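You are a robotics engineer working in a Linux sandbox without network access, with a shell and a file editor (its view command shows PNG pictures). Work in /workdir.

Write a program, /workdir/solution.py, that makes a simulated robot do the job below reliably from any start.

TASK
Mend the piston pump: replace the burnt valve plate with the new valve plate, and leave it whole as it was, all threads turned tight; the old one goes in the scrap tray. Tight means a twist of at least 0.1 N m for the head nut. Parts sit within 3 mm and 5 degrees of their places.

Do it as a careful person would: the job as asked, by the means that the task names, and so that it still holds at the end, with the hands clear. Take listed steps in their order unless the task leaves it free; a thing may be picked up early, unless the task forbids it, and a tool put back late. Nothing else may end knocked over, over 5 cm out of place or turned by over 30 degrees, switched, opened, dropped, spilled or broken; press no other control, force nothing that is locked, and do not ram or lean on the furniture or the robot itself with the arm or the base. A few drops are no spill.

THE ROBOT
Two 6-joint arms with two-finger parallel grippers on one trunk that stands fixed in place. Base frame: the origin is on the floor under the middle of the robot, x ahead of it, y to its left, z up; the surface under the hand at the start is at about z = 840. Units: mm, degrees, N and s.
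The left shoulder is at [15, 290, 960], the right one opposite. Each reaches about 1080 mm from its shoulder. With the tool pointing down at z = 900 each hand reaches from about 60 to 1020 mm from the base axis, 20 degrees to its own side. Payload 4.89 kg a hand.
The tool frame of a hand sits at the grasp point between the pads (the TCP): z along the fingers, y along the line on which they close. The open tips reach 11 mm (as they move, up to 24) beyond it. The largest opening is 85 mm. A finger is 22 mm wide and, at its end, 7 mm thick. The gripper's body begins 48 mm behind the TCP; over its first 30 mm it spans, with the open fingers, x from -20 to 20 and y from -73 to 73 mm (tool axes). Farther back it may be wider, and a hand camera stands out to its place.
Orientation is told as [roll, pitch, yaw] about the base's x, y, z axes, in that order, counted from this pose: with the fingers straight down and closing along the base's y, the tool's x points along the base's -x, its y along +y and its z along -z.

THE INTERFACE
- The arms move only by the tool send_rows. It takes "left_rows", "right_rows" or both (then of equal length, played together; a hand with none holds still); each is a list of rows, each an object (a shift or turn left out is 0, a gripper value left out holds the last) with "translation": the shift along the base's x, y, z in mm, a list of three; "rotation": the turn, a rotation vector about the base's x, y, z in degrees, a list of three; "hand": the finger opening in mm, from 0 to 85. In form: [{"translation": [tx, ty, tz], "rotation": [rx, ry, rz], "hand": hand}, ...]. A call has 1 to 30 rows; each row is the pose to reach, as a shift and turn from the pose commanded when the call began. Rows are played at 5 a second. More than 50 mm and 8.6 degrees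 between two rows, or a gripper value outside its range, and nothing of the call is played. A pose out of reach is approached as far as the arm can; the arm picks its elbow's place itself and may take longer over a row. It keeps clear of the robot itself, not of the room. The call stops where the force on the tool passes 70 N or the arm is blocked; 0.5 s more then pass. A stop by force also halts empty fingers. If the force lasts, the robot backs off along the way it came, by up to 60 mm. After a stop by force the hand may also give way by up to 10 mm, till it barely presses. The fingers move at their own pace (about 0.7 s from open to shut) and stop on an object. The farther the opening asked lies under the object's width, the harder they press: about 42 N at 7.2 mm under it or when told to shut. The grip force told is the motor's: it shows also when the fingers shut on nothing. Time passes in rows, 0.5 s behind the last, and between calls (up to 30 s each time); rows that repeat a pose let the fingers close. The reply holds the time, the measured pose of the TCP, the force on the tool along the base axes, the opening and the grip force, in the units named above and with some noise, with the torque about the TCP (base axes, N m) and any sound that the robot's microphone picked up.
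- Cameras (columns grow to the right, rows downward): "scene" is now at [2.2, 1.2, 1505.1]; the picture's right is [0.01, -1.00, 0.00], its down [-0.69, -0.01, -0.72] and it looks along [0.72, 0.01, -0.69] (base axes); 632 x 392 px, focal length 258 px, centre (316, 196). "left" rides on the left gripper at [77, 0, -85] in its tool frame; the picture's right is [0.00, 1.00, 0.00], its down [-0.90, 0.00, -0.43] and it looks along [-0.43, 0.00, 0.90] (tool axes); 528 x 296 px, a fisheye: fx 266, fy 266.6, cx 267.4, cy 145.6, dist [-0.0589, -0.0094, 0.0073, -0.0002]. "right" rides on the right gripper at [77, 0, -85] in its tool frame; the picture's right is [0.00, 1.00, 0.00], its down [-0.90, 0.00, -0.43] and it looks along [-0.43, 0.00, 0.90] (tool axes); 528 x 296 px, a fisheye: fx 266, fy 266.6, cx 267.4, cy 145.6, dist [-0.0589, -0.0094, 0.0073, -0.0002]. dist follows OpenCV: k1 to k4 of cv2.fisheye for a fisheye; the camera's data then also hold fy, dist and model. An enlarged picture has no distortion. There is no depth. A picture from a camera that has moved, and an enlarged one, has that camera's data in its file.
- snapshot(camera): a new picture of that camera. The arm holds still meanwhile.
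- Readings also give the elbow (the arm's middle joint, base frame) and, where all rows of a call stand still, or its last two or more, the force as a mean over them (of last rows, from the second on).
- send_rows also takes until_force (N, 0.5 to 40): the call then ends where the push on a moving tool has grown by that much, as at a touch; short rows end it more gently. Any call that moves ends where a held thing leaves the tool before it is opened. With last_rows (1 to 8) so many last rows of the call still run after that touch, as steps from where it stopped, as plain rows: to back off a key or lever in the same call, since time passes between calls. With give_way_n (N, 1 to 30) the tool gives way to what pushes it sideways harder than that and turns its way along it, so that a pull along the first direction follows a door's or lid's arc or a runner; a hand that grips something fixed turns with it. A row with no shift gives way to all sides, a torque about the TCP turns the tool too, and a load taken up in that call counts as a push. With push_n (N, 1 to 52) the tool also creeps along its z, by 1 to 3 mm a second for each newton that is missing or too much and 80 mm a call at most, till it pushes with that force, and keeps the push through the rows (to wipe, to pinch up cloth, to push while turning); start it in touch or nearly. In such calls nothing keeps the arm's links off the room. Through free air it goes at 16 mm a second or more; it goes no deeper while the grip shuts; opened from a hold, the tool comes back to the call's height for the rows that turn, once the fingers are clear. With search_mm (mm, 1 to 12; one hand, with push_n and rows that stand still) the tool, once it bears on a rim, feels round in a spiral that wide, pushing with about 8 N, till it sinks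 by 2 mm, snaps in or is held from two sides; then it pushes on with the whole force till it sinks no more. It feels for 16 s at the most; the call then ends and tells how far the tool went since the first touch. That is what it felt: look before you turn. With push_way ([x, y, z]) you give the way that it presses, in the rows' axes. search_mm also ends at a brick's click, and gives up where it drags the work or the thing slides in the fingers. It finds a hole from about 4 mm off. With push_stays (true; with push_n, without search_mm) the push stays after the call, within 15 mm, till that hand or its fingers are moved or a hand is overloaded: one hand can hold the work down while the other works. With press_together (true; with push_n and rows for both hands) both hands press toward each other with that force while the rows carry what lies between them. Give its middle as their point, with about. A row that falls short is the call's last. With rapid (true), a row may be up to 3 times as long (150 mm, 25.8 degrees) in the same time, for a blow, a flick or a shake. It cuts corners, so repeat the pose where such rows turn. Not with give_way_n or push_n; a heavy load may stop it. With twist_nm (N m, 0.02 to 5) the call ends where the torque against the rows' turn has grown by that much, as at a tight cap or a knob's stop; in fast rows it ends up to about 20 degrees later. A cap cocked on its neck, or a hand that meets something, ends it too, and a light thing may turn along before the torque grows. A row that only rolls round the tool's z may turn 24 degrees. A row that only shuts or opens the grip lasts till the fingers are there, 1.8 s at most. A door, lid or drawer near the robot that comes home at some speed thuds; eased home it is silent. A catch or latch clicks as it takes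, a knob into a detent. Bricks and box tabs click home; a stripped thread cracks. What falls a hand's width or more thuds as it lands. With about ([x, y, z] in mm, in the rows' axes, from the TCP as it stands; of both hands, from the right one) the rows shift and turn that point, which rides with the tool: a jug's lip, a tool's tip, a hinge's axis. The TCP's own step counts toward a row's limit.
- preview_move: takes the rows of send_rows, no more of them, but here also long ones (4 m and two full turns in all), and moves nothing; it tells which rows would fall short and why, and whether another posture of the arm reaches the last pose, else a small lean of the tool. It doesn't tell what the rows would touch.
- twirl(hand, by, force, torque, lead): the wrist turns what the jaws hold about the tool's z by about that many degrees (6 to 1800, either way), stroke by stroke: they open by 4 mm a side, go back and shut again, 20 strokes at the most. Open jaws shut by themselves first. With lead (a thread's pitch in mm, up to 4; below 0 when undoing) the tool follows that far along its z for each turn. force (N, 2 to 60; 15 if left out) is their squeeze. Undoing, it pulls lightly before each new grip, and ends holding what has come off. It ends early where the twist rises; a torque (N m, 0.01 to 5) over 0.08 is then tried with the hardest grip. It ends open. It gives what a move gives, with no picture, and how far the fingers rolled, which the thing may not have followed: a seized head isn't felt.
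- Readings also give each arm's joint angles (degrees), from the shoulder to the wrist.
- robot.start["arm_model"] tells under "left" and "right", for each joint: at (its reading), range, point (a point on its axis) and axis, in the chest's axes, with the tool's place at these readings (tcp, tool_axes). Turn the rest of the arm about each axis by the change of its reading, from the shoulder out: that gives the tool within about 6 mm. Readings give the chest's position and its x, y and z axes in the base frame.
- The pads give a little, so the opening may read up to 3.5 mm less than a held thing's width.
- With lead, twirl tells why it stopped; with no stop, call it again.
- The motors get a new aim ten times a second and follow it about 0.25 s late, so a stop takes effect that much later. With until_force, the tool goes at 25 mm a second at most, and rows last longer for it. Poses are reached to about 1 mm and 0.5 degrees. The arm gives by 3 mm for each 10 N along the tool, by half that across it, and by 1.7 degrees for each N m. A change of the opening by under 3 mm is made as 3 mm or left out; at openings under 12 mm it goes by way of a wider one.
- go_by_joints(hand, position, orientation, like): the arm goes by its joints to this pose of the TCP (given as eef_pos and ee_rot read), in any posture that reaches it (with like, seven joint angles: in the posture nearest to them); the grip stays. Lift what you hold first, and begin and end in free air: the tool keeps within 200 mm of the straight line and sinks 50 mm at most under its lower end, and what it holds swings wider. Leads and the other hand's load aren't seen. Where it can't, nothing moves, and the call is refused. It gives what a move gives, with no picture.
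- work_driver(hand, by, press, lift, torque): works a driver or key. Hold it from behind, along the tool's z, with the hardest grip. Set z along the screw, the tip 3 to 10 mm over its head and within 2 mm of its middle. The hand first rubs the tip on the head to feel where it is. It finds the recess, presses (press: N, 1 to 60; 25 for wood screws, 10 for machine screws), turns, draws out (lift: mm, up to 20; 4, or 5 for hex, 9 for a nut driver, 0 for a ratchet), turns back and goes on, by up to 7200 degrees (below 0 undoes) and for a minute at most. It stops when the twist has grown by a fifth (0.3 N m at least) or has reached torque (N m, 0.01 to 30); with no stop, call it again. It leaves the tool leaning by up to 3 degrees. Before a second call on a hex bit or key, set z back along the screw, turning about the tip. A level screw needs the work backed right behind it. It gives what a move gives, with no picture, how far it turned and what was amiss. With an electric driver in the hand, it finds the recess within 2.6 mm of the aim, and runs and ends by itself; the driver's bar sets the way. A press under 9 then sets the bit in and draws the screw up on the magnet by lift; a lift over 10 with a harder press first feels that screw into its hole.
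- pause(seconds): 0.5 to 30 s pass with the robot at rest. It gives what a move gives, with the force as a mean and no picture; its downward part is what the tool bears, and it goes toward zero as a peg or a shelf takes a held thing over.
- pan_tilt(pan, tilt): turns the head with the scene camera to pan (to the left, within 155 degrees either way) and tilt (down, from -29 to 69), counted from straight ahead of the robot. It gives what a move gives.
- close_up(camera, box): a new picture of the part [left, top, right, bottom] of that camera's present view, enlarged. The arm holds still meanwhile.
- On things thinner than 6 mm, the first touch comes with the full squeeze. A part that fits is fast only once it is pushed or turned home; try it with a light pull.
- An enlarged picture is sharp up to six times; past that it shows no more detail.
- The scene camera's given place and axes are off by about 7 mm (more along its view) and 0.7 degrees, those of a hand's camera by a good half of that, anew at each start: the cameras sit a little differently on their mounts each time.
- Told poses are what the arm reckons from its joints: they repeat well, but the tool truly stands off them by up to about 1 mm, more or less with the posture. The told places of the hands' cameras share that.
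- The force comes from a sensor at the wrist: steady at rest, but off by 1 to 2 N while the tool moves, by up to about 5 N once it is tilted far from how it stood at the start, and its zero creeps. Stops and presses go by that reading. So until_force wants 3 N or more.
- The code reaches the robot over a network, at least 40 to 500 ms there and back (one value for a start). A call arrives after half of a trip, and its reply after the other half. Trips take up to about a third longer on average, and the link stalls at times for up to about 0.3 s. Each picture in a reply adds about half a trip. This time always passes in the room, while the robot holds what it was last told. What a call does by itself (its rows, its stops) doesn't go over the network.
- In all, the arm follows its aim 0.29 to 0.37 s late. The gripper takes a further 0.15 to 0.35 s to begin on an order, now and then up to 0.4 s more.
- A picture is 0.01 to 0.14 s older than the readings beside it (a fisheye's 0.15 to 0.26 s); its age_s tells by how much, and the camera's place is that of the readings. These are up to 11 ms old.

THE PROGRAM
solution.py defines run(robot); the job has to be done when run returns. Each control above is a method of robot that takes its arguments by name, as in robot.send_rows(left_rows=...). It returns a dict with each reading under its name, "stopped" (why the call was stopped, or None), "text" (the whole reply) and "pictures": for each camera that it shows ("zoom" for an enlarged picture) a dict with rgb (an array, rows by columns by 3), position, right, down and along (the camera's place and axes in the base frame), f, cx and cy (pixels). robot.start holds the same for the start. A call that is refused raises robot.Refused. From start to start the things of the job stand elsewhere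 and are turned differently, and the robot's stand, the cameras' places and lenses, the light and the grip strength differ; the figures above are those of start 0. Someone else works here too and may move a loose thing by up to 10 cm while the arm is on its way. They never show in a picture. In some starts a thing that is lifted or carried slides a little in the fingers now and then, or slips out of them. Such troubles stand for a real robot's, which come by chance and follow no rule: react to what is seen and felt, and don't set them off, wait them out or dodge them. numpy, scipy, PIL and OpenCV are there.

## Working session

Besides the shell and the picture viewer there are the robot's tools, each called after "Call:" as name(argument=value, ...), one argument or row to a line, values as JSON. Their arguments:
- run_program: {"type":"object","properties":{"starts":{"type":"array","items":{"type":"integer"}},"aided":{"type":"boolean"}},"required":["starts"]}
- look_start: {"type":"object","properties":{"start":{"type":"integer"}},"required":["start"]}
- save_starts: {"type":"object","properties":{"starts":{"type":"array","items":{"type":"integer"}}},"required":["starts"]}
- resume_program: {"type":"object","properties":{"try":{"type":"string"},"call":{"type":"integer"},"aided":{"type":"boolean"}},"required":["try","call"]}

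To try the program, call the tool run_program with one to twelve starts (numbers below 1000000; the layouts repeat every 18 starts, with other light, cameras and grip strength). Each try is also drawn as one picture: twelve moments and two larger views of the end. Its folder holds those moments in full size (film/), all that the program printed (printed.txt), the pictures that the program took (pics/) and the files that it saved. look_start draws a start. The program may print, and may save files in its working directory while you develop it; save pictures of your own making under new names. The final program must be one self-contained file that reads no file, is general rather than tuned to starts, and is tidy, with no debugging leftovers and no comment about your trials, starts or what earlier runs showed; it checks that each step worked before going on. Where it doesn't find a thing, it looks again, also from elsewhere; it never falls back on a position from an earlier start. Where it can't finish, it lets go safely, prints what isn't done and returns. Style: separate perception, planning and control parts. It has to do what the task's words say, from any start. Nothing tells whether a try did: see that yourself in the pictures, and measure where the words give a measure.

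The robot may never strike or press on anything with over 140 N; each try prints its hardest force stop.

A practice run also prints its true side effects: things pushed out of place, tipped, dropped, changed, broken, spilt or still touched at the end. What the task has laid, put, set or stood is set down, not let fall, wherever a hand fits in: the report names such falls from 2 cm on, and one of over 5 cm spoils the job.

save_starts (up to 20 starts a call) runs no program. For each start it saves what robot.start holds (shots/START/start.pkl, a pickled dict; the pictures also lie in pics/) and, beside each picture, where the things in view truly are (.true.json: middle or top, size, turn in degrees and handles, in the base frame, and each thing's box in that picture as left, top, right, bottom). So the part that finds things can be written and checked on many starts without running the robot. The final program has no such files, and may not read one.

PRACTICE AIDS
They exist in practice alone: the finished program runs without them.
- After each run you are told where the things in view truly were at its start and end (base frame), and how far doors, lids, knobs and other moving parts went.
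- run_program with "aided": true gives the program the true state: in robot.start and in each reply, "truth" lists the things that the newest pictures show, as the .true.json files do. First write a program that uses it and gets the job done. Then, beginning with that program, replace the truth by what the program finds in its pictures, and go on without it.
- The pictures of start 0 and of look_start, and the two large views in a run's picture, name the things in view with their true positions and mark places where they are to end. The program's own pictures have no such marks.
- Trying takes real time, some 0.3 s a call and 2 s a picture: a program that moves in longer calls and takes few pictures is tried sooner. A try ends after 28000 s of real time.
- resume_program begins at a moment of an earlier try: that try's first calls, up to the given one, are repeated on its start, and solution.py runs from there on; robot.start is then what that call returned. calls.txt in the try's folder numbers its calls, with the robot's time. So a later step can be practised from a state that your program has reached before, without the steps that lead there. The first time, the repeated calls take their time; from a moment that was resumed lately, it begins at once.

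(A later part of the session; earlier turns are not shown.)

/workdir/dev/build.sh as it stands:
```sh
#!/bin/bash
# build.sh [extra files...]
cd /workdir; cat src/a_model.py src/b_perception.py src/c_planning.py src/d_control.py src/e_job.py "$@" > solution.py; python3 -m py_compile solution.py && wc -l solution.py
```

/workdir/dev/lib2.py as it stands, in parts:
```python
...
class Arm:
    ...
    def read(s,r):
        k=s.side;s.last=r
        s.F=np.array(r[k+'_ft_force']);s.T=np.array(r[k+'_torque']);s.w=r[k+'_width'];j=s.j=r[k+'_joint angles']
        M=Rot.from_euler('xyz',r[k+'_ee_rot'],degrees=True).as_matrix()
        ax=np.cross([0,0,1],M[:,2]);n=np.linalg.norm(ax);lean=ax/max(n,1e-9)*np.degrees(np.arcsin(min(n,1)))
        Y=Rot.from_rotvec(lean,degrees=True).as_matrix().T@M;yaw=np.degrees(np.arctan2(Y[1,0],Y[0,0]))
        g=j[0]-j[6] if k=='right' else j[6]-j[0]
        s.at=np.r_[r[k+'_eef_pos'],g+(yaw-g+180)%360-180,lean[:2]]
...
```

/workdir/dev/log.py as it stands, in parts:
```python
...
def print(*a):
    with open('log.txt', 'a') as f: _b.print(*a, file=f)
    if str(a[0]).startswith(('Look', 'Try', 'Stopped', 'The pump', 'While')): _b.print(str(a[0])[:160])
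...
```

```bash
cd /workdir && sed -n 860,1200p solution.py
```

```text
        """Go up to the height, turn, cross over and come down to the target."""
        up = self.reach.drawn_in(at_height(self.aim, max(height, min(self.aim[2], target[2]))))
        spun = up.copy()
        if np.hypot(*up[4:]) < 0.3:
            spun[3] = np.clip(target[3], *(self.reach.azimuth(up) + np.array([-YAW_RANGE, YAW_RANGE])))
        over = at_height(target, max(height, target[2]))
        legs = [up, spun] if self.aim[2] < height + 20 else [at_height(spun, self.aim[2])]
        self.move(*legs, *([over] if over[2] > target[2] + 1 else []), target, opening=opening)

    def feel(self, *poses, force, step=5.0, opening=None):
        """Go slowly through poses. True if something resisted with that force on the way."""
        rows = [row for a, b in zip((self.aim, *poses), poses) for row in line(a, b, step)]
        return self.play([(rows[0][0], opening), *rows[1:]], until_force=force)

    def set_down(self, target, beyond, force):
        """Feel down to a pose and a little beyond it, slowing for the touch. True if there was one."""
        near = at_height(target, min(self.aim[2], target[2] + 8))
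        return self.play(line(self.aim, near, 5) + line(near, shifted(target, z=-beyond), 2), until_force=force)

    def fingers(self, opening):
        self.play([(self.aim, opening)])

    def holds(self, kind):
        return -1.5 < self.width - kind.width < 3

    def snapshot(self):
        return View(self.robot.snapshot(camera=self.side)["pictures"][self.side], self.fix)

    def close_up(self, xy, z, radius):
        """An enlarged view of a circle on the level z, or None if it lies outside the picture."""
        first, turn = self._first_picture, tool_axes(self.at) @ tool_axes(self._first_pose).T
        now = dict(first, **{key: turn @ first[key] for key in ("right", "down", "along")},
                   position=self.at[:3] + turn @ (first["position"] - self._first_pose[:3]))
        ring = xy + radius * heading(np.arange(0, 360, 30))
        pixels = View(now, self.fix).project(np.c_[ring, np.full(len(ring), z)])
        size = np.array(np.shape(first["rgb"])[1::-1])
        middle = (pixels.min(0) + pixels.max(0)) / 2
        if (middle < 0).any() or (middle > size).any():
            return None
        side = int(np.clip(np.ptp(pixels, axis=0).max(), 80, size.min()))
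        corner = np.clip(middle - side / 2, 0, size - side).astype(int)
        reply = self.robot.close_up(camera=self.side, box=[*corner.tolist(), *(corner + side).tolist()])
        return View(reply["pictures"]["zoom"], self.fix)


# ======================================================================================
# The job
# ======================================================================================

TRIES = 4
TURN_HOLD = 37.0        # TCP over a seated nut's foot: any lower, the turning fingers meet the head's block
TURN_OPENING = 19.0
SHIFTS = (0, 1.5, -1.5, 3, -3, 4.5, -4.5)       # how far a held part may have slid across the fingers ...
SAG = 18.0                                      # ... and toward their tips
STROKE = 300.0          # a whole number of flats
FREE_TURNS = 5.85       # a nut runs freely for this many turns before it seats
TIGHT = 0.185           # twist to tighten to ...
TIGHT_ENOUGH = 0.13     # ... and the least that will do where the fingers cannot pass on that much


class Job:
    def __init__(self, robot):
        self.robot = robot
        self.arms = [Arm(robot, side) for side in ("left", "right")]
        self.arm = None         # works on the pump
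        self.active = None      # is out over the bench
        self.site = self.layout = self.tray = None
        self.held = None
        self.tilt = 0.0         # of the hand against the held part
        self.blocked = []       # places at which a part could not be laid down
        self.nuts = [Part("head nut", NUT) for _ in STUD_ANGLES]
        self.head, self.baffle = Part("head", HEAD), Part("oil baffle", BAFFLE)
        self.burnt, self.new = Part("burnt valve plate", PLATE), Part("new valve plate", PLATE)
        self.parts = [*self.nuts, self.head, self.baffle, self.burnt, self.new]

    # ---- getting about ---------------------------------------------------------------

    def rest(self, arm):
        """Draw an arm up and back to its own side."""
        xy = arm.reach.shoulder[:2] + [300, -60 * arm.reach.inward]
        if self.active is arm:
            self.back_out(arm)
            arm.travel(pose(xy, 1290, arm.reach.azimuth(xy)), self.site.travel_height() + 40)
            self.active = None
        else:
            arm.move(pose(xy, 1290, arm.aim[3]))

    def use(self, arm):
        if self.active not in (None, arm):
            self.rest(self.active)
        self.active = arm
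        return arm

    def back_out(self, arm, hold=TIP):
        """Rise to travel height, drawing in as far as the arm's reach makes needful."""
        if arm.aim[2] < self.site.travel_height(hold) - 1:
            arm.move(arm.reach.drawn_in(at_height(arm.aim, self.site.travel_height(hold))))

    def go(self, target, opening=None):
        """Take the active hand, with what it holds, over everything to a pose."""
        hold = self.held.kind.hold if self.held else TIP
        self.active.travel(target, self.site.travel_height(hold), opening)

    def view_pose(self, xy, z, yaw, beyond=25.0):
        """A pose from which the active hand's camera looks down on a place."""
        reach = self.active.reach
        poses = [pose(xy + ahead * heading(yaw), z, reach.yaw_like(xy, yaw)) for ahead in np.arange(beyond, -90, -15)]
        return next(filter(reach.reaches, poses), None)

    # ---- finding things --------------------------------------------------------------

    def survey(self):
        """Find pump and tray with the head camera, and choose the arm that works on the pump."""
        for arm in self.arms:
            self.rest(arm)
        for pan in (None, 0, 35, -35, 70, -70):
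            if pan is not None:
                self.robot.pan_tilt(pan=pan, tilt=45)
            view = View(self.robot.snapshot(camera="scene")["pictures"]["scene"])
            seen = find_pump(view)
            tray = None if seen is None else find_tray(view, seen, 350)
            if tray is not None:
                break
        else:
            raise Trouble("pump and scrap tray not found")
        # The leaflet stands right of the pump, so the left arm is better where both reach.
        self.arm = min(self.arms, key=lambda arm: distance(arm.reach.shoulder, seen) + 20 * arm.reach.inward)
        self.site = Site(seen, 0.0, BENCH)
        self.measure_pump()
        self.tray = tray[0] + self.site.xy - seen, tray[1]
        self.layout = Layout(view, seen, self.site, self.tray)
        for part, home in zip(self.parts, self.site.studs() + [self.site.xy] * 4):
            part.home = home
            self.note_mounted(part)

    def seat(self, part):
        return pose(part.home, self.site.bench + part.kind.seat, self.site.angle)

    def note_mounted(self, part):
        part.place, part.on_pump, part.askew = self.seat(part), True, False

    def find_new_plate(self):
        self.new.on_pump = False
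        if not self.search(self.new, self.site.xy, 400, beyond=70):
            raise Trouble("the new valve plate not found")

    def head_view(self, yaw, within, aside=0.0):
        """A picture of the head on the pump and the head's pose in it, or None."""
        site, arm = self.site, self.active
        foot = site.bench + HEAD_SEAT
        where = self.view_pose(site.xy + aside * heading(yaw + 90), foot + 108 + within / 2, yaw)
        if where is None:
            return None
        self.go(where, OPEN)
        view = arm.close_up(site.xy, foot + 34, HEAD.radius + within)
        place = view and measure_disc(view, HEAD, pose(site.xy, foot, 0), within, slack=2.5)
        return None if place is None else (view.picture, place)

    def measure_pump(self):
        """Calibrate the camera on the head, which gives the pump's place; then feel its height."""
        site, arm = self.site, self.use(self.arm)
        azimuth = arm.reach.azimuth(site.xy)
        first = next(filter(None, (self.head_view(azimuth + turn, 55) for turn in (0, -60, 60, -120))), None)
        if first is None:
            raise Trouble("the pump's head not found")
        site.xy = first[1][:2]
        views = []
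        for turns in ((-135, -45, -45, 45, 135, 135), (90, 90, 0, -90), (-160, -20, 20, 160)):
            views += filter(None, (self.head_view(azimuth + turn, 18, 40 * (-1) ** index)
                                   for index, turn in enumerate(turns)))
            if len(views) >= 5:
                arm.fix, place, error = calibrate(*zip(*views), site.bench + HEAD_SEAT)
                if error < 1.2:
                    break
        else:
            raise Trouble("the pump's head could not be measured")
        site.xy, site.angle = place[:2], wrap(place[3])
        site.bench = self.feel_head() - NUT_SEAT
        arm.fix, place, _ = calibrate(*zip(*views), site.bench + HEAD_SEAT)
        site.xy, site.angle = place[:2], wrap(place[3])

    def feel_head(self):
        """Height of the head's top face, felt with the shut fingers between two nuts."""
        site, arm = self.site, self.arm
        yaw = arm.reach.yaw_like(site.xy, site.angle, 180)
        face = pose(site.xy - 36 * heading(yaw), site.bench + NUT_SEAT + TIP, yaw)
        self.go(at_height(face, site.travel_height()), 4)
        arm.move(shifted(face, z=30))
        if not (arm.feel(shifted(face, z=7), force=4) or arm.feel(shifted(face, z=-14), force=4, step=2)):
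            raise Trouble("the head is not where it was seen")
        return arm.at[2] - TIP

    def ready_helper(self):
        """Calibrate the other arm's camera on the head. Where that fails, the arm is not used."""
        arm, site = self.use(next(arm for arm in self.arms if arm is not self.arm)), self.site
        for turn in (0, -30, 30):
            found = self.head_view(arm.reach.azimuth(site.xy) + turn, 18)
            if found:
                fix, _, error = calibrate([found[0]], [found[1]], site.bench + HEAD_SEAT, self.seat(self.head))
                if error < 0.6:
                    arm.fix = fix
                    return

    def measure(self, kind, guess, within, askew=False):
        """Posture and pose of a part near a guess, from a close look; None if it is not there."""
        view = self.active.close_up(guess[:2], guess[2] + kind.height / 2, kind.radius + within + 8)
        return view and measure_part(view, kind, guess, within, askew)

    def may_lie(self, part, place):
        """Whether a loose part can have that pose: it must rest on something, and not be where another one is."""
        kind, site = part.kind, self.site
        on_pump = distance(place, site.xy) < PUMP_RADIUS + kind.radius / 2
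        others = [other.kind.rim(other.place) for other in self.parts if other is not part]
        return (-6 < place[2] - site.bench < (PUMP_TOP if on_pump else HEAD.height) + 6
                and np.linalg.norm(others - kind.rim(place), axis=1).min() > max(12, kind.radius / 2))

    def guesses(self, part, view, near, within):
        """Poses at which a picture may show a part, the likeliest first."""
        bench, possible = self.site.bench, partial(self.may_lie, part)
        if part.kind not in NUTS:
            return find_fallen(view, part.kind, near, bench, within, possible)[:5]
        on_head = find_nuts(view, self.site.xy, bench + NUT_SEAT, HEAD.radius)
        spots = [pose(xy, bench + NUT_SEAT, 0) for xy in on_head]
        spots += [pose(xy, self.layout.level(xy), 0) for xy in find_nuts(view, near, bench, within)]
        return list(filter(possible, spots))[:6]

    def search(self, part, near, within, beyond=-10):
        """Look for a loose part from above, from one side after the other. True if it is found."""
        arm, site = self.use(self.arm), self.site
        for turn in (0, 60, -60, 120, -120, 165):
            yaw = arm.reach.azimuth(near) + turn
            where = arm.reach.drawn_in(pose(near + beyond * heading(yaw), site.travel_height() + 10, yaw), 300)
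            if not arm.reach.reaches(where):
                continue
            self.go(where, OPEN)
            for guess in self.guesses(part, arm.snapshot(), near, within):
                found = self.measure(part.kind, guess, 14, askew=True)
                if found and self.may_lie(part, found[1]):
                    part.kind, place = found
                    level = self.layout.level(place[:2])
                    part.askew = bool(part.kind.tipped) or np.hypot(*place[4:]) > 3.5 or abs(place[2] - level) > 5
                    part.place, part.on_pump = place if part.askew else pose(place, level, place[3]), False
                    return True
        return False

    def is_seated(self, part):
        """Look whether a part sits in its place on the pump. A nut may be at either end of its thread."""
        seat, azimuth = self.seat(part), self.active.reach.azimuth(part.home)
        for turn in (0, 70):
            where = self.view_pose(part.home, self.site.travel_height(), azimuth + turn, beyond=10)
            if where is not None:
                self.go(where, OPEN)
                found = self.measure(part.kind, shifted(seat, z=3.5 * (part.kind in NUTS)), 6)
                if found and not found[0].tipped and distance(found[1], seat) < 4:
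                    return True
        return False

    def find_again(self, part):
        """Look where a lost part has come to lie: in its seat, on the pump or on the bench."""
        site, below = self.site, self.active.at[:2]
        self.held = None
        site.top = PUMP_TOP + part.kind.height
        self.back_out(self.active)
        if distance(below, part.home) < 100 and self.is_seated(part):
            self.note_mounted(part)
        elif not self.search(part, below, 300) and not part.on_pump:
            raise Trouble(f"the {part.name} not found")
        site.top = max(PUMP_TOP, part.place[2] - site.bench + part.kind.height + 10 * part.askew)

    def look_at_tray(self, arm=None):
        """Note where the tray is now. It is viewed off to one side, where a held plate does not hide it."""
        arm, site = self.use(arm or self.arm), self.site
        for side in site.angle + np.array([0, 0, 90, 180, 45, 135]):
            xy = self.tray[0] + 230 * heading(side)
            where = pose(xy, site.travel_height(PLATE.hold), arm.reach.yaw_like(xy, side + 90, 180))
            if arm.reach.reaches(where) and site.leaflet_clearance(hand_balls(where)) > 20:
                self.go(where)
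                found = find_tray(arm.snapshot(), self.tray[0], 130)
                if found is not None:
                    self.tray = self.layout.tray = found[:2]
                    if found[2]:
                        return
        raise Trouble("the scrap tray not found")

    # ---- taking and laying down ------------------------------------------------------

    def clasp(self, part, rough=False):
        """Shut the fingers on a part. True if its width is right; if not, they open again."""
        arm = self.active
        arm.fingers(0)
        if arm.holds(part.kind) or rough and arm.width > part.kind.width:
            self.held, self.tilt, self.site.top = part, 0.0, PUMP_TOP
        else:
            arm.fingers(part.kind.opening)
        return self.held is part

    def release(self, opening):
        """Open the fingers and draw them up off the part."""
        arm, kind = self.active, self.held.kind
        self.held = None
        arm.glide([(arm.aim, opening)] + line(arm.aim, shifted(arm.aim, z=kind.height + TIP - kind.hold + 12), 15))

    def best_approach(self, part, rough):
        """The arm and the way with which to take a loose part. Only a square grip may be lacking."""
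        site = self.site
        things = [(other.xy, other.kind.radius, other.place[2] + other.kind.height)
                  for other in self.parts if other is not part and not other.on_pump]
        things += [(xy, NUT.radius, site.bench + NUT_SEAT + NUT.height) for xy in site.studs()]
        things += [(site.xy, 22, site.bench + PUMP_TOP), (self.tray[0], 0.6 * TRAY_SIDE, site.bench + TRAY_RIM)]
        options = []
        for arm in self.arms if rough else [self.arm]:
            way = plan_approach(arm.reach, site, part, things, rough)
            if way and arm.fix is not NO_FIX:
                options.append((way.merit + 4 * (arm is self.arm), arm, way))
        if rough and not options:
            raise Trouble(f"the {part.name} is out of reach")
        return max(options, key=lambda option: option[0], default=(0, None, None))[1:]

    def pick(self, part, rough=False):
        """Take a loose part, after a close look at it, and lift it clear."""
        just_found = None
        for _ in range(2 * TRIES):
            from_above, just_found = just_found, None
            arm, way = self.best_approach(part, rough)
            if not rough and (way is None or part.askew):
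                self.bring_near(part)
                continue
            self.use(arm)
            self.go(way.top, OPEN)
            arm.move(way.hover)
            kind, before = part.kind, part.place
            found = self.measure(kind, before, 14, part.askew) or from_above
            if not found:
                arm.move(way.top)
                if not self.search(part, part.xy, 200):
                    raise Trouble(f"the {part.name} not found")
                just_found = part.kind, part.place
                continue
            part.kind, part.place = found
            turn = wrap(part.place[3] - before[3], kind.rough_step if rough else kind.grip_step)
            if part.kind is kind and distance(part.place, before) < 12 and (abs(turn) < 10 or kind is NUT):
```

```bash
cd /workdir && sed -n 1200,1545p solution.py
```

```text
            if part.kind is kind and distance(part.place, before) < 12 and (abs(turn) < 10 or kind is NUT):
                grip = grip_pose(kind, part.place, way.grip[3] + turn, way.tilt)
                if self.reach_down(kind, grip, rough) and self.clasp(part, rough):
                    self.tilt = way.tilt
                    self.lift(part, way, grip)
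                    return
                arm.move(way.hover)
            arm.move(way.top)
        raise Trouble(f"the {part.name} could not be picked up")

    def reach_down(self, kind, grip, rough=False):
        """Lower the open fingers round a part. True if nothing was in their way."""
        arm, above = self.active, shifted(grip, z=kind.height + TIP - kind.hold + 10)
        touched = arm.feel(above, grip, force=6, opening=kind.opening + 20 * rough)
        return not touched or arm.at[2] < grip[2] + (6 if rough else 3.5)

    def lift(self, part, way, grip):
        """Take the part just gripped to travel height, setting it upright if it lay askew."""
        arm = self.active
        road = self.layout.low_road(arm.reach, part.kind, part.place, way)
        arm.move(shifted(grip, z=25), step=10)
        lean = way.tilt * heading(grip[3] - 90)
        arm.move(*(pose(where, where[2], grip[3], lean if where is road[-1] else grip[4:]) for where in road))

    def lay(self, part, hand, place):
        """Set the held part down at that pose. True if it met a surface at about that level."""
        arm, down = self.active, shifted(hand, place[:2], place[2])
        way = way_to(arm.reach, self.site, part.kind, place, down)
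        if way is None:
            return False
        road = self.layout.low_road(arm.reach, part.kind, place, way)[::-1]
        self.go(road[0])
        try:
            arm.move(*road[1:], shifted(down, z=36))
            borne = arm.set_down(down, 12, force=4) and arm.at[2] < down[2] + SAG
        except Blocked:
            self.back_out(arm, part.kind.hold)
            return False
        if borne:
            part.place, part.askew = place, False
            self.release(min(arm.width + (22 if self.tilt else 14), OPEN))
        arm.move(way.hover, way.top)
        return borne

    def square_hold(self, arm, kind):
        """The unwound hand on a part that stands at the origin. A tipped nut is held aslant, from the side."""
        azimuth = arm.reach.azimuth(self.site.xy)
        return grip_pose(kind, np.zeros(6), *((azimuth + 90, TIPPED_TILT) if kind.tipped else (azimuth, 0)))

    def laying_holds(self, arm, part, yaw, tilt):
        """The same for a hand that has taken the part at that yaw and tilt: the ways to lay it down."""
        square = self.square_hold(arm, part.kind)
        if part.kind.tipped:
            yaws = [arm.reach.yaw_like(self.site.xy, yaw + square[3] - part.place[3])]
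        else:
            yaws = yaw + np.array([0, -45, 45, -90, 90]) if tilt else [square[3]]
        return [grip_pose(part.kind, np.zeros(6), one, tilt) for one in yaws]

    def free_spot(self, part, arm, hands, briefly=False):
        """A free place for a part and the hold for it. One that stays there keeps off the places and ways of others."""
        taken, lanes = [(*self.tray[0], TRAY_SIDE / 2), *((*xy, 40) for xy in self.blocked)], []
        for other in (other for other in self.parts if other is not part):
            if not other.on_pump:
                taken.append((*other.xy, other.kind.radius + 15 if briefly else other.kind.room))
            if other.booked is not None and not briefly:
                taken += list(other.booked)
                lanes += [other.booked[0, :2]] if other.kind.radius > part.kind.radius else []
        take = self.arm.reach, self.square_hold(self.arm, part.kind)
        spot = self.layout.spot(part.kind, [(arm.reach, hand) for hand in hands], take, taken, lanes)
        if spot is None:
            raise Trouble(f"no room for the {part.name}")
        return spot

    def make_room(self):
        """Book places for the parts before anything is undone. What is put back first lies nearest."""
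        self.look_at_tray()
        fetcher, way = self.best_approach(self.new, rough=True)
        holds = [(self.new, fetcher, self.laying_holds(fetcher, self.new, way.grip[3], way.tilt))]
        holds += [(part, self.arm, [self.square_hold(self.arm, part.kind)])
                  for part in (self.head, self.baffle, *self.nuts[::-1])]
        for part, arm, hands in holds:
            spot, hand = self.free_spot(part, arm, hands)
            part.booked = footprint(part.kind, hand) + [*spot, 0]

    def park(self, part, briefly=False):
        """Lay the held part on a free piece of the bench."""
        arm, yaw = self.active, self.active.aim[3]
        for _ in range(TRIES):
            spot, hand = self.free_spot(part, arm, self.laying_holds(arm, part, yaw, self.tilt), briefly)
            if self.lay(part, hand, pose(spot, self.layout.level(spot), part.place[3] + hand[3] - yaw)):
                return
            self.blocked.append(spot)
        raise Trouble(f"the {part.name} could not be laid down")

    def bring_near(self, part):
        """Fetch a part with any grip to where the working arm takes it squarely from above."""
        self.pick(part, rough=True)
        self.park(part, briefly=True)

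    def pick_upright(self, part):
        """Take a loose part squarely. A nut that has tipped over is first stood up by a turn of the hand."""
        for _ in range(TRIES):
            self.pick(part)
            if not part.kind.tipped:
                return
            self.tilt = RIGHTING_TILT
            self.park(part, briefly=True)
            part.kind = NUT
        raise Trouble(f"the {part.name} does not stand up")

    def lay_in_tray(self, part):
        arm = self.active
        for _ in range(TRIES):
            hand = self.laying_holds(arm, part, arm.aim[3], self.tilt)[0]
            if self.lay(part, hand, pose(self.tray[0], self.site.bench + TRAY_FLOOR, 0)):
                return
            self.look_at_tray(arm)
        raise Trouble(f"the {part.name} does not go into the tray")

    # ---- on and off the pump ---------------------------------------------------------

    def seat_pose(self, part):
        site, kind = self.site, part.kind
        yaw = self.arm.reach.yaw_like(site.xy, site.angle + kind.grip_yaw, kind.grip_step)
        return pose(site.xy, site.bench + kind.seat + kind.hold, yaw)

    def lift_off(self, part):
        """Take head, baffle or plate off the pump."""
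        arm, grip = self.use(self.arm), self.seat_pose(part)
        self.go(at_height(grip, self.site.travel_height()), part.kind.opening)
        if not (self.reach_down(part.kind, grip) and self.clasp(part)):
            raise Lost("it is not between the fingers")
        if arm.feel(at_height(arm.aim, self.site.bench + STUD_TOP + part.kind.hold + 3), force=25):
            raise Trouble(f"the {part.name} does not come off")
        part.on_pump = False

    def fit(self, part):
        """Put the held head, baffle or plate in its place on the pump, feeling for it to either side."""
        arm, site, kind = self.arm, self.site, part.kind
        seat = self.seat_pose(part)
        half_turns = round((arm.aim[3] + site.angle - part.place[3] - seat[3]) / 180)
        seat[3] = arm.reach.yaw_like(site.xy, seat[3] + 180 * half_turns)
        entry = at_height(seat, site.bench + (PIN_TOP if kind is BAFFLE else STUD_TOP) + kind.hold)
        self.go(shifted(entry, z=18))
        for shift in SHIFTS:
            aside = shift * heading(seat[3])
            if shift:
                arm.move(at_height(arm.aim, max(entry[2], arm.aim[2]) + 5), step=5)
            above = at_height(shifted(entry, aside), arm.aim[2])
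            touched = (arm.feel(above, shifted(entry, aside, -6), force=7, step=3)
                       or arm.set_down(shifted(seat, aside), 8, force=8))
            if touched and arm.at[2] < min(seat[2] + SAG, entry[2] - 4):
                self.note_mounted(part)
                self.release(kind.opening)
                return
        raise Trouble(f"the {part.name} does not go on")

    # ---- threads ---------------------------------------------------------------------

    def turn_pose(self, nut, turn):
        """The hand on a nut on its stud, rolled by `turn` from the middle of its range."""
        return pose(nut.xy, self.site.bench + NUT_SEAT + TURN_HOLD, self.arm.reach.azimuth(nut.xy) + turn)

    def check_nut(self):
        if not self.arm.holds(NUT):
            raise Trouble("the fingers have lost the nut")

    def undo(self, nut):
        """Unscrew a nut and lift it off its stud. A light pull after each stroke tells when it is free."""
        arm = self.use(self.arm)
        start = self.turn_pose(nut, 155 - STROKE)
        end = shifted(start, z=PITCH * STROKE / 360, yaw=STROKE)
        pulled = shifted(end, z=3.5)
        first = shifted(start, yaw=wrap(nut.place[3] - start[3] - 15, 60) + 15)
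        self.go(shifted(first, z=24), TURN_OPENING)
        unloaded = arm.push
        if arm.feel(first, force=6) or not self.clasp(nut):
            raise Lost("it is not between the fingers")
        rows = roll(arm.aim, end)
        for _ in range(14):
            arm.play(rows + [(pulled, None)])
            self.check_nut()
            nut.place[3] = end[3]
            if arm.push > unloaded - 3 and not arm.feel(shifted(pulled, z=7), force=5, step=3):
                nut.on_pump = False
                return
            rows = [(end, None), (end, TURN_OPENING), *roll(end, start), (start, 0), *roll(start, end)]
        raise Trouble("a head nut does not come off")

    def start_thread(self, nut):
        """Press the held nut lightly on its stud and turn it until a pull no longer lifts it."""
        arm, site = self.arm, self.site
        entry = pose(nut.home, site.bench + STUD_TOP + NUT.hold, arm.reach.azimuth(nut.home) + STROKE / 2)
        self.go(shifted(entry, z=14))
        unloaded = arm.push
        for shift in SHIFTS[:5]:
            aside = shift * heading(entry[3])
            above = at_height(shifted(entry, aside), arm.aim[2])
            if not arm.feel(above, shifted(entry, aside, -8), force=4, step=3):
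                raise Trouble("the nut misses its stud")
            pressed = shifted(arm.aim, z=-1.2)
            end = shifted(pressed, z=-PITCH * STROKE / 360, yaw=-STROKE)
            arm.play([(pressed, None), *roll(pressed, end), (shifted(end, z=4.5), None)])
            if arm.push < unloaded - 3:
                self.note_mounted(nut)
                nut.place[3] = end[3]
                arm.play([(shifted(end, z=1), None)])
                return
            arm.move(shifted(arm.aim, z=5), shifted(arm.aim, z=5, yaw=STROKE))
        raise Trouble("the nut does not take on its thread")

    def run_down(self, nut):
        """Turn a started nut down, stroke by stroke, until it is tight."""
        arm, turned_by = self.arm, STROKE
        top = shifted(self.turn_pose(nut, STROKE / 2), z=0.5)
        end = shifted(top, z=-PITCH * STROKE / 360, yaw=-STROKE)
        for _ in range(14):
            start = shifted(top, yaw=wrap(arm.aim[3] - top[3] + 20, 60) - 20)
            arm.play([(arm.aim, TURN_OPENING), *roll(arm.aim, start), (start, None)])
            slack = arm.twist
            arm.fingers(0)
            self.check_nut()
            pace = 23.5 if turned_by + STROKE < 360 * FREE_TURNS else 6
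            met = arm.play(roll(start, end, pace), twist_nm=0.06)
            turned_by += start[3] - arm.aim[3]
            nut.place[3] = arm.aim[3]
            twist = self.tighten(slack, end[3] - 12) if met else 0.0
            if twist > TIGHT_ENOUGH and turned_by > 360 * (FREE_TURNS - 1):
                print(f"A head nut is tight at {twist:.2f} N m.")
                return
        raise Trouble("a head nut does not get tight")

    def tighten(self, slack, limit):
        """Turn on in small steps until the twist is reached or the fingers yield.

        Returns the twist that the nut has borne at least twice.
        """
        arm, twists = self.arm, [0.0, 0.0]
        while len(twists) < 16 and arm.aim[3] > limit and arm.width < NUT.width + 1:
            arm.play([(shifted(arm.aim, yaw=-2.5), None)] * 3)
            twists.append(arm.twist - slack)
            if min(twists[-2:]) > TIGHT_ENOUGH and twists[-1] > TIGHT:
                break
            if len(twists) > 6 and twists[-1] < 0.05:
                return 0.0
        return sorted(twists)[-2]

    def screw_on(self, nut):
        self.start_thread(nut)
        self.run_down(nut)
        self.release(TURN_OPENING)

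    # ---- the whole -------------------------------------------------------------------

    def take(self, part):
        if not part.on_pump:
            self.pick_upright(part)
        elif part.kind is NUT:
            self.undo(part)
        else:
            self.lift_off(part)

    def let_go(self):
        """Leave a held part on the pump if it sits there, or else lay it on the bench."""
        part = self.held
        if part and part.on_pump:
            self.release(TURN_OPENING if part.kind is NUT else part.kind.opening)
        elif part:
            self.park(part, briefly=True)

    def carry(self, part, take, put):
        """Take a part and put it somewhere, starting over after a slip or a step that failed."""
        for tries_left in range(TRIES - 1, -1, -1):
            try:
                take(part)
                put(part)
                return
            except Lost as lost:
                print(f"Looking for the {part.name}: {lost}.")
                self.find_again(part)
            except Trouble as trouble:
                if not tries_left:
                    raise
                print(f"Trying again: {trouble}.")
                self.let_go()
                self.back_out(self.active)
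        raise Trouble(f"the {part.name} keeps getting lost")

    def scrap(self):
        """Put the burnt plate in the tray, unless and until it is seen to lie there."""
        plate = self.burnt
        for _ in range(TRIES):
            self.look_at_tray()
            if not (plate.on_pump or self.search(plate, plate.xy, 115)):
                raise Trouble(f"the {plate.name} not found")
            if in_square(plate.xy, *self.tray, TRAY_SIDE - 2 * PLATE.radius + 16):
                return
            self.carry(plate, self.take, self.lay_in_tray)
        raise Trouble(f"the {plate.name} does not lie in the tray")

    def inspect(self):
        """See that the burnt plate still lies in the tray and that the head sits in its place."""
        site = self.site
        self.scrap()
        views = (self.head_view(self.arm.reach.azimuth(site.xy) + turn, 18) for turn in (0, -60, 60))
        found = next(filter(None, views), None)
        if found is None or distance(found[1], site.xy) > 3 or abs(wrap(found[1][3] - site.angle)) > 5:
            raise Trouble("the head is not in its place")

    def withdraw(self):
        """Let go of what is held and take the hand away from the bench."""
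        for step in (self.let_go, lambda: self.held and self.lay_in_tray(self.held),
                     lambda: self.active and self.rest(self.active)):
            try:
                step()
            except (Trouble, self.robot.Refused) as trouble:
                print(f"While withdrawing: {trouble}.")

    def steps(self):
        """The job as a list of (what, how)."""
        def moves(verb, parts, put, take=self.take):
            return [(f"{verb} the {part.name}", partial(self.carry, part, take, put)) for part in parts]

        return [("find the pump", self.survey),
                ("find the new valve plate", self.find_new_plate),
                ("set up the second arm", self.ready_helper),
                ("find room for the parts", self.make_room),
                *moves("take off", [*self.nuts, self.head, self.baffle], self.park),
                ("scrap the burnt valve plate", self.scrap),
                *moves("fetch", [self.new], partial(self.park, briefly=True), partial(self.pick, rough=True)),
                *moves("fit", [self.new, self.baffle, self.head], self.fit),
                *moves("screw on", self.nuts[::-1], self.screw_on),
                ("inspect the work", self.inspect)]


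def run(robot):
    job = Job(robot)
    steps = job.steps()
    try:
        while steps:
            steps[0][1]()
            steps.pop(0)
        print("The pump is mended.")
    except (Trouble, robot.Refused) as trouble:
        print(f"Stopped: {trouble}. Not done: {'; '.join(what for what, _ in steps)}.")
    job.withdraw()
```

```bash
cd /workdir && tail -c 200 src/b_perception.py | cat -A | tail -4; printf '\n\n' >> src/b_perception.py; dev/build.sh; awk 'length>120{print FILENAME": "FNR}' solution.py; python3 -m pyflakes solution.py 2>&1 | head; python3 - <<'E'
import ast,re
s=open('solution.py').read()
t=ast.parse(s)
names=set()
for n in ast.walk(t):
    if isinstance(n,(ast.FunctionDef,ast.ClassDef)): names.add(n.name)
for n in t.body:
    if isinstance(n,ast.Assign):
        for x in ast.walk(n):
            if isinstance(x,ast.Name) and isinstance(x.ctx,ast.Store): names.add(x.id)
for n in sorted(names):
    if len(re.findall(r'\b'+re.escape(n)+r'\b',s))<2: print('unused',n)
E
grep -n -B3 '^# =====' solution.py | head -60; cp solution.py dev/solution_v2.py
```

```text
(None, (measure_nut(view, xy, guess[2]) for xy in spots)), None)$
    place = (measure_fallen if askew else measure_disc)(view, kind, guess, within)$
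    return None if place is None else (kind, place)$
1547 solution.py
python3.13: No module named pyflakes
unused run
16-from scipy.optimize import least_squares, minimize
17-from scipy.spatial.transform import Rotation
18-
19:# ======================================================================================
20-# Model: the shapes of robot and parts
21:# ======================================================================================
--
150-        return self.place[:2]
151-
152-
153:# ======================================================================================
154-# Perception: from pictures to places
155:# ======================================================================================
--
514-    return None if place is None else (kind, place)
515-
516-
517:# ======================================================================================
518-# Planning: reach, clearance, grasps and places to lay things
519:# ======================================================================================
--
767-        return None
768-
769-
770:# ======================================================================================
771-# Control: moving one arm and using its camera
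772:# ======================================================================================
--
904-        return View(reply["pictures"]["zoom"], self.fix)
905-
906-
907:# ======================================================================================
908-# The job
909:# ======================================================================================
```

Call:
run_program(
  starts=[360,361,362,363,364,365,366,367,368,369],
)

```text
start 360: the program ran to its end; ended at 1097 s after 377 calls; force stops 0; side effects: none; picture: runs/047_start360/film.png
truly, at the start (base frame, mm): valve plate middle [935.0, -65.0, 857.0], turned -164.0 degrees; pad head middle [725.0, -100.0, 1000.0], turned 180.0 degrees; head nut middle [697.0, -134.0, 1015.0], turned -180.0 degrees; head nut middle [753.0, -134.0, 1015.0], turned -180.0 degrees; head nut middle [759.0, -72.0, 1015.0], turned -180.0 degrees; head nut middle [691.0, -72.0, 1015.0], turned -180.0 degrees; burnt valve plate middle [725.0, -100.0, 983.0], turned -180.0 degrees; scrap top [542.0, -25.0, 846.0], turned 180.0 degrees; vice jaw middle [260.0, -90.0, 910.0], slid to 0.0 (shut 0.0, open 80.0)
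truly, at the end (base frame, mm): valve plate middle [724.0, -100.0, 983.0], turned 180.0 degrees; pad head middle [725.0, -100.0, 1000.0], turned 179.0 degrees; head nut middle [697.0, -134.0, 1015.0], turned 88.0 degrees; head nut middle [753.0, -134.0, 1015.0], turned 92.0 degrees; head nut middle [759.0, -72.0, 1015.0], turned 35.0 degrees; head nut middle [691.0, -72.0, 1015.0], turned 100.0 degrees; burnt valve plate middle [542.0, -25.0, 861.0], turned -164.0 degrees; scrap top [542.0, -25.0, 846.0], turned 180.0 degrees
truly, parts that move: vice jaw slides from 0 (shut) to 80 (open) mm: 0 at the start, 0 to 0 on the way, 0 at the end; spare ring pliers grip turns from 0 (shut) to 9 (open) degrees: -0 at the start, -0 to -0 on the way, -0 at the end; vice screw bar turns from 0 (shut) to 200 (open) degrees: 0 at the start, 0 to 0 on the way, 0 at the end; left carton flap turns from 0 (shut) to 190 (open) degrees: 100 at the start, 100 to 100 on the way, 100 at the end
A head nut is tight at 0.18 N m.
A head nut is tight at 0.16 N m.
A head nut is tight at 0.17 N m.
A head nut is tight at 0.19 N m.
The pump is mended.

start 361: the program ran to its end; ended at 1053 s after 336 calls; force stops 0; side effects: none; picture: runs/047_start361/film.png
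truly, at the start (base frame, mm): valve plate middle [892.0, 67.0, 857.0], turned 78.0 degrees; pad head middle [725.0, 0.0, 1000.0], turned 180.0 degrees; head nut middle [697.0, -34.0, 1015.0], turned 180.0 degrees; head nut middle [753.0, -34.0, 1015.0], turned 180.0 degrees; head nut middle [759.0, 28.0, 1015.0], turned 180.0 degrees; head nut middle [691.0, 28.0, 1015.0], turned 180.0 degrees; burnt valve plate middle [725.0, 0.0, 983.0], turned 180.0 degrees; scrap top [542.0, 75.0, 846.0], turned 180.0 degrees; scrap tray middle [542.0, 75.0, 856.0], turned 180.0 degrees; vice jaw middle [260.0, 10.0, 910.0], slid to 0.0 (shut 0.0, open 80.0)
truly, at the end (base frame, mm): valve plate middle [725.0, 0.0, 983.0], turned 180.0 degrees; pad head middle [725.0, -1.0, 1000.0], turned 180.0 degrees; head nut middle [697.0, -34.0, 1015.0], turned 114.0 degrees; head nut middle [753.0, -34.0, 1015.0], turned 59.0 degrees; head nut middle [759.0, 28.0, 1015.0], turned 61.0 degrees; head nut middle [691.0, 28.0, 1015.0], turned 122.0 degrees; burnt valve plate middle [544.0, 79.0, 861.0], turned 158.0 degrees; scrap top [542.0, 75.0, 846.0], turned 180.0 degrees; left carton flap middle [613.0, -775.0, 1081.0], turned to 100.0 degrees (shut 0.0, open 190.0)
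truly, parts that move: vice jaw slides from 0 (shut) to 80 (open) mm: 0 at the start, 0 to 0 on the way, 0 at the end; left carton flap turns from 0 (shut) to 190 (open) degrees: 100 at the start, 100 to 100 on the way, 100 at the end; spare ring pliers grip turns from 0 (shut) to 9 (open) degrees: -0 at the start, -0 to -0 on the way, -0 at the end; vice screw bar turns from 0 (shut) to 200 (open) degrees: 0 at the start, 0 to 0 on the way, 0 at the end
A head nut is tight at 0.16 N m.
A head nut is tight at 0.15 N m.
A head nut is tight at 0.16 N m.
A head nut is tight at 0.15 N m.
The pump is mended.

start 362: the program ran to its end; ended at 1165 s after 391 calls; force stops 0; side effects: none; picture: runs/047_start362/film.png
truly, at the start (base frame, mm): valve plate middle [896.0, -18.0, 857.0], turned 178.0 degrees; pad head middle [725.0, 0.0, 1000.0], turned 180.0 degrees; head nut middle [697.0, -34.0, 1015.0], turned 180.0 degrees; head nut middle [753.0, -34.0, 1015.0], turned 180.0 degrees; head nut middle [759.0, 28.0, 1015.0], turned 180.0 degrees; head nut middle [691.0, 28.0, 1015.0], turned 180.0 degrees; burnt valve plate middle [725.0, 0.0, 983.0], turned 180.0 degrees; scrap top [542.0, 75.0, 846.0], turned 180.0 degrees; vice jaw middle [260.0, 10.0, 910.0], slid to 0.0 (shut 0.0, open 80.0); scrap tray middle [542.0, 75.0, 856.0], turned 180.0 degrees
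truly, at the end (base frame, mm): valve plate middle [726.0, 0.0, 983.0], turned 180.0 degrees; pad head middle [725.0, 0.0, 1000.0], turned 180.0 degrees; head nut middle [697.0, -34.0, 1015.0], turned 110.0 degrees; head nut middle [753.0, -34.0, 1015.0], turned 55.0 degrees; head nut middle [759.0, 28.0, 1015.0], turned 60.0 degrees; head nut middle [691.0, 28.0, 1015.0], turned 121.0 degrees; burnt valve plate middle [539.0, 77.0, 861.0], turned 158.0 degrees; scrap top [542.0, 75.0, 846.0], turned 180.0 degrees; left carton flap middle [613.0, -775.0, 1081.0], turned to 100.0 degrees (shut 0.0, open 190.0)
truly, parts that move: vice jaw slides from 0 (shut) to 80 (open) mm: 0 at the start, 0 to 0 on the way, 0 at the end; left carton flap turns from 0 (shut) to 190 (open) degrees: 100 at the start, 100 to 100 on the way, 100 at the end; spare ring pliers grip turns from 0 (shut) to 9 (open) degrees: -0 at the start, -0 to -0 on the way, -0 at the end; vice screw bar turns from 0 (shut) to 200 (open) degrees: 0 at the start, 0 to 0 on the way, 0 at the end
A head nut is tight at 0.17 N m.
A head nut is tight at 0.16 N m.
A head nut is tight at 0.17 N m.
A head nut is tight at 0.16 N m.
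The pump is mended.

start 363: the program ran to its end; ended at 1253 s after 370 calls; force stops 0; side effects: none; picture: runs/047_start363/film.png
truly, at the start (base frame, mm): valve plate middle [941.0, -49.0, 857.0], turned 92.0 degrees; pad head middle [725.0, -100.0, 1000.0], turned 180.0 degrees; head nut middle [697.0, -134.0, 1015.0], turned 180.0 degrees; head nut middle [753.0, -134.0, 1015.0], turned 180.0 degrees; head nut middle [759.0, -72.0, 1015.0], turned 180.0 degrees; head nut middle [691.0, -72.0, 1015.0], turned 180.0 degrees; burnt valve plate middle [725.0, -100.0, 983.0], turned 180.0 degrees; scrap top [542.0, -25.0, 846.0], turned 180.0 degrees; vice jaw middle [260.0, -90.0, 910.0], slid to 0.0 (shut 0.0, open 80.0); scrap tray middle [542.0, -25.0, 856.0], turned 180.0 degrees
truly, at the end (base frame, mm): valve plate middle [725.0, -100.0, 983.0], turned -180.0 degrees; pad head middle [725.0, -100.0, 1000.0], turned 180.0 degrees; head nut middle [697.0, -134.0, 1015.0], turned 32.0 degrees; head nut middle [753.0, -134.0, 1015.0], turned 34.0 degrees; head nut middle [759.0, -72.0, 1015.0], turned 37.0 degrees; head nut middle [691.0, -72.0, 1015.0], turned 42.0 degrees; burnt valve plate middle [542.0, -27.0, 861.0], turned -165.0 degrees; scrap top [542.0, -25.0, 846.0], turned 180.0 degrees
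truly, parts that move: vice jaw slides from 0 (shut) to 80 (open) mm: 0 at the start, 0 to 0 on the way, 0 at the end; spare ring pliers grip turns from 0 (shut) to 9 (open) degrees: -0 at the start, -0 to -0 on the way, -0 at the end; vice screw bar turns from 0 (shut) to 200 (open) degrees: 0 at the start, 0 to 0 on the way, 0 at the end
A head nut is tight at 0.17 N m.
A head nut is tight at 0.18 N m.
A head nut is tight at 0.16 N m.
A head nut is tight at 0.17 N m.
The pump is mended.

start 364: the program ran to its end; ended at 80 s after 31 calls; force stops 0; side effects: none; picture: runs/047_start364/film.png
truly, at the start (base frame, mm): valve plate middle [908.0, -38.0, 857.0], turned 76.0 degrees; pad head middle [725.0, -100.0, 1000.0], turned 180.0 degrees; head nut middle [697.0, -134.0, 1015.0], turned -180.0 degrees; head nut middle [753.0, -134.0, 1015.0], turned -180.0 degrees; head nut middle [759.0, -72.0, 1015.0], turned -180.0 degrees; head nut middle [691.0, -72.0, 1015.0], turned -180.0 degrees; burnt valve plate middle [725.0, -100.0, 983.0], turned -180.0 degrees; scrap top [542.0, -25.0, 846.0], turned 180.0 degrees; scrap tray middle [542.0, -25.0, 856.0], turned 180.0 degrees; vice jaw middle [260.0, -90.0, 910.0], slid to 0.0 (shut 0.0, open 80.0)
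truly, at the end (base frame, mm): valve plate middle [908.0, -38.0, 857.0], turned 76.0 degrees; pad head middle [725.0, -100.0, 1000.0], turned -180.0 degrees; head nut middle [697.0, -134.0, 1015.0], turned -180.0 degrees; head nut middle [753.0, -134.0, 1015.0], turned -180.0 degrees; head nut middle [759.0, -72.0, 1015.0], turned -180.0 degrees; head nut middle [691.0, -72.0, 1015.0], turned -180.0 degrees; burnt valve plate middle [725.0, -100.0, 983.0], turned -180.0 degrees; scrap top [542.0, -25.0, 846.0], turned 180.0 degrees
truly, parts that move: vice jaw slides from 0 (shut) to 80 (open) mm: 0 at the start, 0 to 0 on the way, 0 at the end; spare ring pliers grip turns from 0 (shut) to 9 (open) degrees: -0 at the start, -0 to -0 on the way, -0 at the end
Stopped: no room for the head nut. Not done: find room for the parts; take off the head nut; take off the head nut; take off the head nut; take off the head nut; take off the head; take off the oil baffle; scrap the burnt valve plate; fetch the new valve plate; fit the new valve plate; fit the oil baffle; fit the head; screw on the head nut; screw on the head nut; screw on the head nut; screw on the head nut; inspect the work.

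start 365: the program ran to its end; ended at 1125 s after 371 calls; force stops 0; side effects: none; picture: runs/047_start365/film.png
truly, at the start (base frame, mm): valve plate middle [903.0, -64.0, 857.0], turned -22.0 degrees; pad head middle [725.0, -100.0, 1000.0], turned 180.0 degrees; head nut middle [697.0, -134.0, 1015.0], turned 180.0 degrees; head nut middle [753.0, -134.0, 1015.0], turned 180.0 degrees; head nut middle [759.0, -72.0, 1015.0], turned 180.0 degrees; head nut middle [691.0, -72.0, 1015.0], turned 180.0 degrees; burnt valve plate middle [725.0, -100.0, 983.0], turned 180.0 degrees; scrap top [542.0, -25.0, 846.0], turned 180.0 degrees; vice jaw middle [260.0, -90.0, 910.0], slid to 0.0 (shut 0.0, open 80.0)
truly, at the end (base frame, mm): valve plate middle [725.0, -100.0, 983.0], turned 180.0 degrees; pad head middle [725.0, -100.0, 1000.0], turned 179.0 degrees; head nut middle [697.0, -134.0, 1015.0], turned 30.0 degrees; head nut middle [753.0, -134.0, 1015.0], turned 33.0 degrees; head nut middle [759.0, -72.0, 1015.0], turned 36.0 degrees; head nut middle [691.0, -72.0, 1015.0], turned 40.0 degrees; burnt valve plate middle [546.0, -26.0, 861.0], turned -165.0 degrees; scrap top [542.0, -25.0, 846.0], turned 180.0 degrees
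truly, parts that move: vice jaw slides from 0 (shut) to 80 (open) mm: 0 at the start, 0 to 0 on the way, 0 at the end; spare ring pliers grip turns from 0 (shut) to 9 (open) degrees: -0 at the start, -0 to -0 on the way, -0 at the end; vice screw bar turns from 0 (shut) to 200 (open) degrees: 0 at the start, 0 to 0 on the way, 0 at the end
A head nut is tight at 0.17 N m.
A head nut is tight at 0.17 N m.
A head nut is tight at 0.17 N m.
A head nut is tight at 0.18 N m.
The pump is mended.

start 366: the program ran to its end; ended at 1193 s after 358 calls; force stops 0; side effects: none; picture: runs/047_start366/film.png
truly, at the start (base frame, mm): valve plate middle [911.0, -34.0, 857.0], turned -131.0 degrees; pad head middle [725.0, -100.0, 1000.0], turned 180.0 degrees; head nut middle [697.0, -134.0, 1015.0], turned -180.0 degrees; head nut middle [753.0, -134.0, 1015.0], turned -180.0 degrees; head nut middle [759.0, -72.0, 1015.0], turned -180.0 degrees; head nut middle [691.0, -72.0, 1015.0], turned -180.0 degrees; burnt valve plate middle [725.0, -100.0, 983.0], turned -180.0 degrees; scrap top [542.0, -25.0, 846.0], turned 180.0 degrees; vice jaw middle [260.0, -90.0, 910.0], slid to 0.0 (shut 0.0, open 80.0); vice screw bar middle [185.0, -90.0, 886.0], turned to 0.0 degrees (shut 0.0, open 200.0)
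truly, at the end (base frame, mm): valve plate middle [724.0, -100.0, 983.0], turned 180.0 degrees; pad head middle [725.0, -101.0, 1000.0], turned 180.0 degrees; head nut middle [697.0, -134.0, 1015.0], turned 30.0 degrees; head nut middle [753.0, -134.0, 1015.0], turned 16.0 degrees; head nut middle [759.0, -72.0, 1015.0], turned 36.0 degrees; head nut middle [691.0, -72.0, 1015.0], turned 40.0 degrees; burnt valve plate middle [544.0, -27.0, 861.0], turned -165.0 degrees; scrap top [542.0, -25.0, 846.0], turned 180.0 degrees
truly, parts that move: vice jaw slides from 0 (shut) to 80 (open) mm: 0 at the start, 0 to 0 on the way, 0 at the end; vice screw bar turns from 0 (shut) to 200 (open) degrees: 0 at the start, 0 to 0 on the way, 0 at the end; spare ring pliers grip turns from 0 (shut) to 9 (open) degrees: -0 at the start, -0 to -0 on the way, -0 at the end; left carton flap turns from 0 (shut) to 190 (open) degrees: 100 at the start, 100 to 100 on the way, 100 at the end
Looking for the head nut: stopped in row 16 (right hand): the held thing left the tool; the commanded pose is now the measured one.
A head nut is tight at 0.17 N m.
A head nut is tight at 0.16 N m.
A head nut is tight at 0.17 N m.
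A head nut is tight at 0.16 N m.
The pump is mended.

start 367: the program ran to its end; ended at 1147 s after 386 calls; force stops 0; side effects: none; picture: runs/047_start367/film.png
truly, at the start (base frame, mm): valve plate middle [900.0, -37.0, 857.0], turned -90.0 degrees; pad head middle [725.0, -100.0, 1000.0], turned 180.0 degrees; head nut middle [697.0, -134.0, 1015.0], turned -180.0 degrees; head nut middle [753.0, -134.0, 1015.0], turned -180.0 degrees; head nut middle [759.0, -72.0, 1015.0], turned -180.0 degrees; head nut middle [691.0, -72.0, 1015.0], turned -180.0 degrees; burnt valve plate middle [725.0, -100.0, 983.0], turned -180.0 degrees; scrap top [542.0, -25.0, 846.0], turned 180.0 degrees; vice jaw middle [260.0, -90.0, 910.0], slid to 0.0 (shut 0.0, open 80.0); scrap tray middle [542.0, -25.0, 856.0], turned 180.0 degrees; vice screw bar middle [185.0, -90.0, 886.0], turned to 0.0 degrees (shut 0.0, open 200.0)
truly, at the end (base frame, mm): valve plate middle [725.0, -100.0, 983.0], turned 180.0 degrees; pad head middle [725.0, -100.0, 1000.0], turned 179.0 degrees; head nut middle [697.0, -134.0, 1015.0], turned 91.0 degrees; head nut middle [753.0, -134.0, 1015.0], turned 32.0 degrees; head nut middle [759.0, -72.0, 1015.0], turned 93.0 degrees; head nut middle [691.0, -72.0, 1015.0], turned 99.0 degrees; burnt valve plate middle [544.0, -26.0, 861.0], turned -165.0 degrees; scrap top [542.0, -25.0, 846.0], turned -180.0 degrees
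truly, parts that move: vice jaw slides from 0 (shut) to 80 (open) mm: 0 at the start, 0 to 0 on the way, 0 at the end; vice screw bar turns from 0 (shut) to 200 (open) degrees: 0 at the start, 0 to 0 on the way, 0 at the end; spare ring pliers grip turns from 0 (shut) to 9 (open) degrees: -0 at the start, -0 to -0 on the way, -0 at the end
A head nut is tight at 0.18 N m.
A head nut is tight at 0.16 N m.
A head nut is tight at 0.16 N m.
A head nut is tight at 0.18 N m.
The pump is mended.

start 368: the program ran to its end; ended at 1247 s after 360 calls; force stops 0; side effects: none; picture: runs/047_start368/film.png
truly, at the start (base frame, mm): valve plate middle [787.0, 34.0, 857.0], turned -3.0 degrees; pad head middle [775.0, -100.0, 1000.0], turned 180.0 degrees; head nut middle [747.0, -134.0, 1015.0], turned 180.0 degrees; head nut middle [803.0, -134.0, 1015.0], turned 180.0 degrees; head nut middle [809.0, -72.0, 1015.0], turned 180.0 degrees; head nut middle [741.0, -72.0, 1015.0], turned 180.0 degrees; burnt valve plate middle [775.0, -100.0, 983.0], turned 180.0 degrees; scrap top [592.0, -25.0, 846.0], turned 180.0 degrees; vice jaw middle [310.0, -90.0, 910.0], slid to 0.0 (shut 0.0, open 80.0); piston pump leaflet middle [764.0, -351.0, 947.0], turned -170.0 degrees
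truly, at the end (base frame, mm): valve plate middle [774.0, -100.0, 983.0], turned -180.0 degrees; pad head middle [775.0, -100.0, 1000.0], turned 180.0 degrees; head nut middle [747.0, -134.0, 1015.0], turned 88.0 degrees; head nut middle [803.0, -134.0, 1015.0], turned 32.0 degrees; head nut middle [809.0, -72.0, 1015.0], turned 36.0 degrees; head nut middle [741.0, -72.0, 1015.0], turned 38.0 degrees; burnt valve plate middle [591.0, -25.0, 861.0], turned -166.0 degrees; scrap top [592.0, -25.0, 846.0], turned 180.0 degrees
truly, parts that move: vice jaw slides from 0 (shut) to 80 (open) mm: 0 at the start, 0 to 0 on the way, 0 at the end; spare ring pliers grip turns from 0 (shut) to 9 (open) degrees: -0 at the start, -0 to -0 on the way, -0 at the end; vice screw bar turns from 0 (shut) to 200 (open) degrees: 0 at the start, 0 to 0 on the way, 0 at the end
Looking for the new valve plate: stopped in row 3 (left hand): the held thing left the tool; the commanded pose is now the measured one.
A head nut is tight at 0.19 N m.
A head nut is tight at 0.16 N m.
A head nut is tight at 0.18 N m.
A head nut is tight at 0.17 N m.
The pump is mended.

start 369: the program ran to its end; ended at 1079 s after 367 calls; force stops 0; side effects: none; picture: runs/047_start369/film.png
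truly, at the start (base frame, mm): valve plate middle [946.0, -32.0, 857.0], turned 99.0 degrees; pad head middle [725.0, -100.0, 1000.0], turned 180.0 degrees; head nut middle [697.0, -134.0, 1015.0], turned -180.0 degrees; head nut middle [753.0, -134.0, 1015.0], turned -180.0 degrees; head nut middle [759.0, -72.0, 1015.0], turned -180.0 degrees; head nut middle [691.0, -72.0, 1015.0], turned -180.0 degrees; burnt valve plate middle [725.0, -100.0, 983.0], turned -180.0 degrees; scrap top [542.0, -25.0, 846.0], turned 180.0 degrees; vice jaw middle [260.0, -90.0, 910.0], slid to 0.0 (shut 0.0, open 80.0)
truly, at the end (base frame, mm): valve plate middle [725.0, -100.0, 983.0], turned 180.0 degrees; pad head middle [725.0, -99.0, 1000.0], turned 180.0 degrees; head nut middle [697.0, -134.0, 1015.0], turned 30.0 degrees; head nut middle [753.0, -134.0, 1015.0], turned 32.0 degrees; head nut middle [759.0, -72.0, 1015.0], turned 38.0 degrees; head nut middle [691.0, -72.0, 1015.0], turned 41.0 degrees; burnt valve plate middle [544.0, -27.0, 861.0], turned -165.0 degrees; scrap top [542.0, -25.0, 846.0], turned -180.0 degrees
truly, parts that move: vice jaw slides from 0 (shut) to 80 (open) mm: 0 at the start, 0 to 0 on the way, 0 at the end; spare ring pliers grip turns from 0 (shut) to 9 (open) degrees: -0 at the start, -0 to -0 on the way, -0 at the end; vice screw bar turns from 0 (shut) to 200 (open) degrees: 0 at the start, 0 to 0 on the way, 0 at the end; left carton flap turns from 0 (shut) to 190 (open) degrees: 100 at the start, 100 to 100 on the way, 100 at the end
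A head nut is tight at 0.14 N m.
A head nut is tight at 0.18 N m.
A head nut is tight at 0.17 N m.
A head nut is tight at 0.14 N m.
The pump is mended.
```

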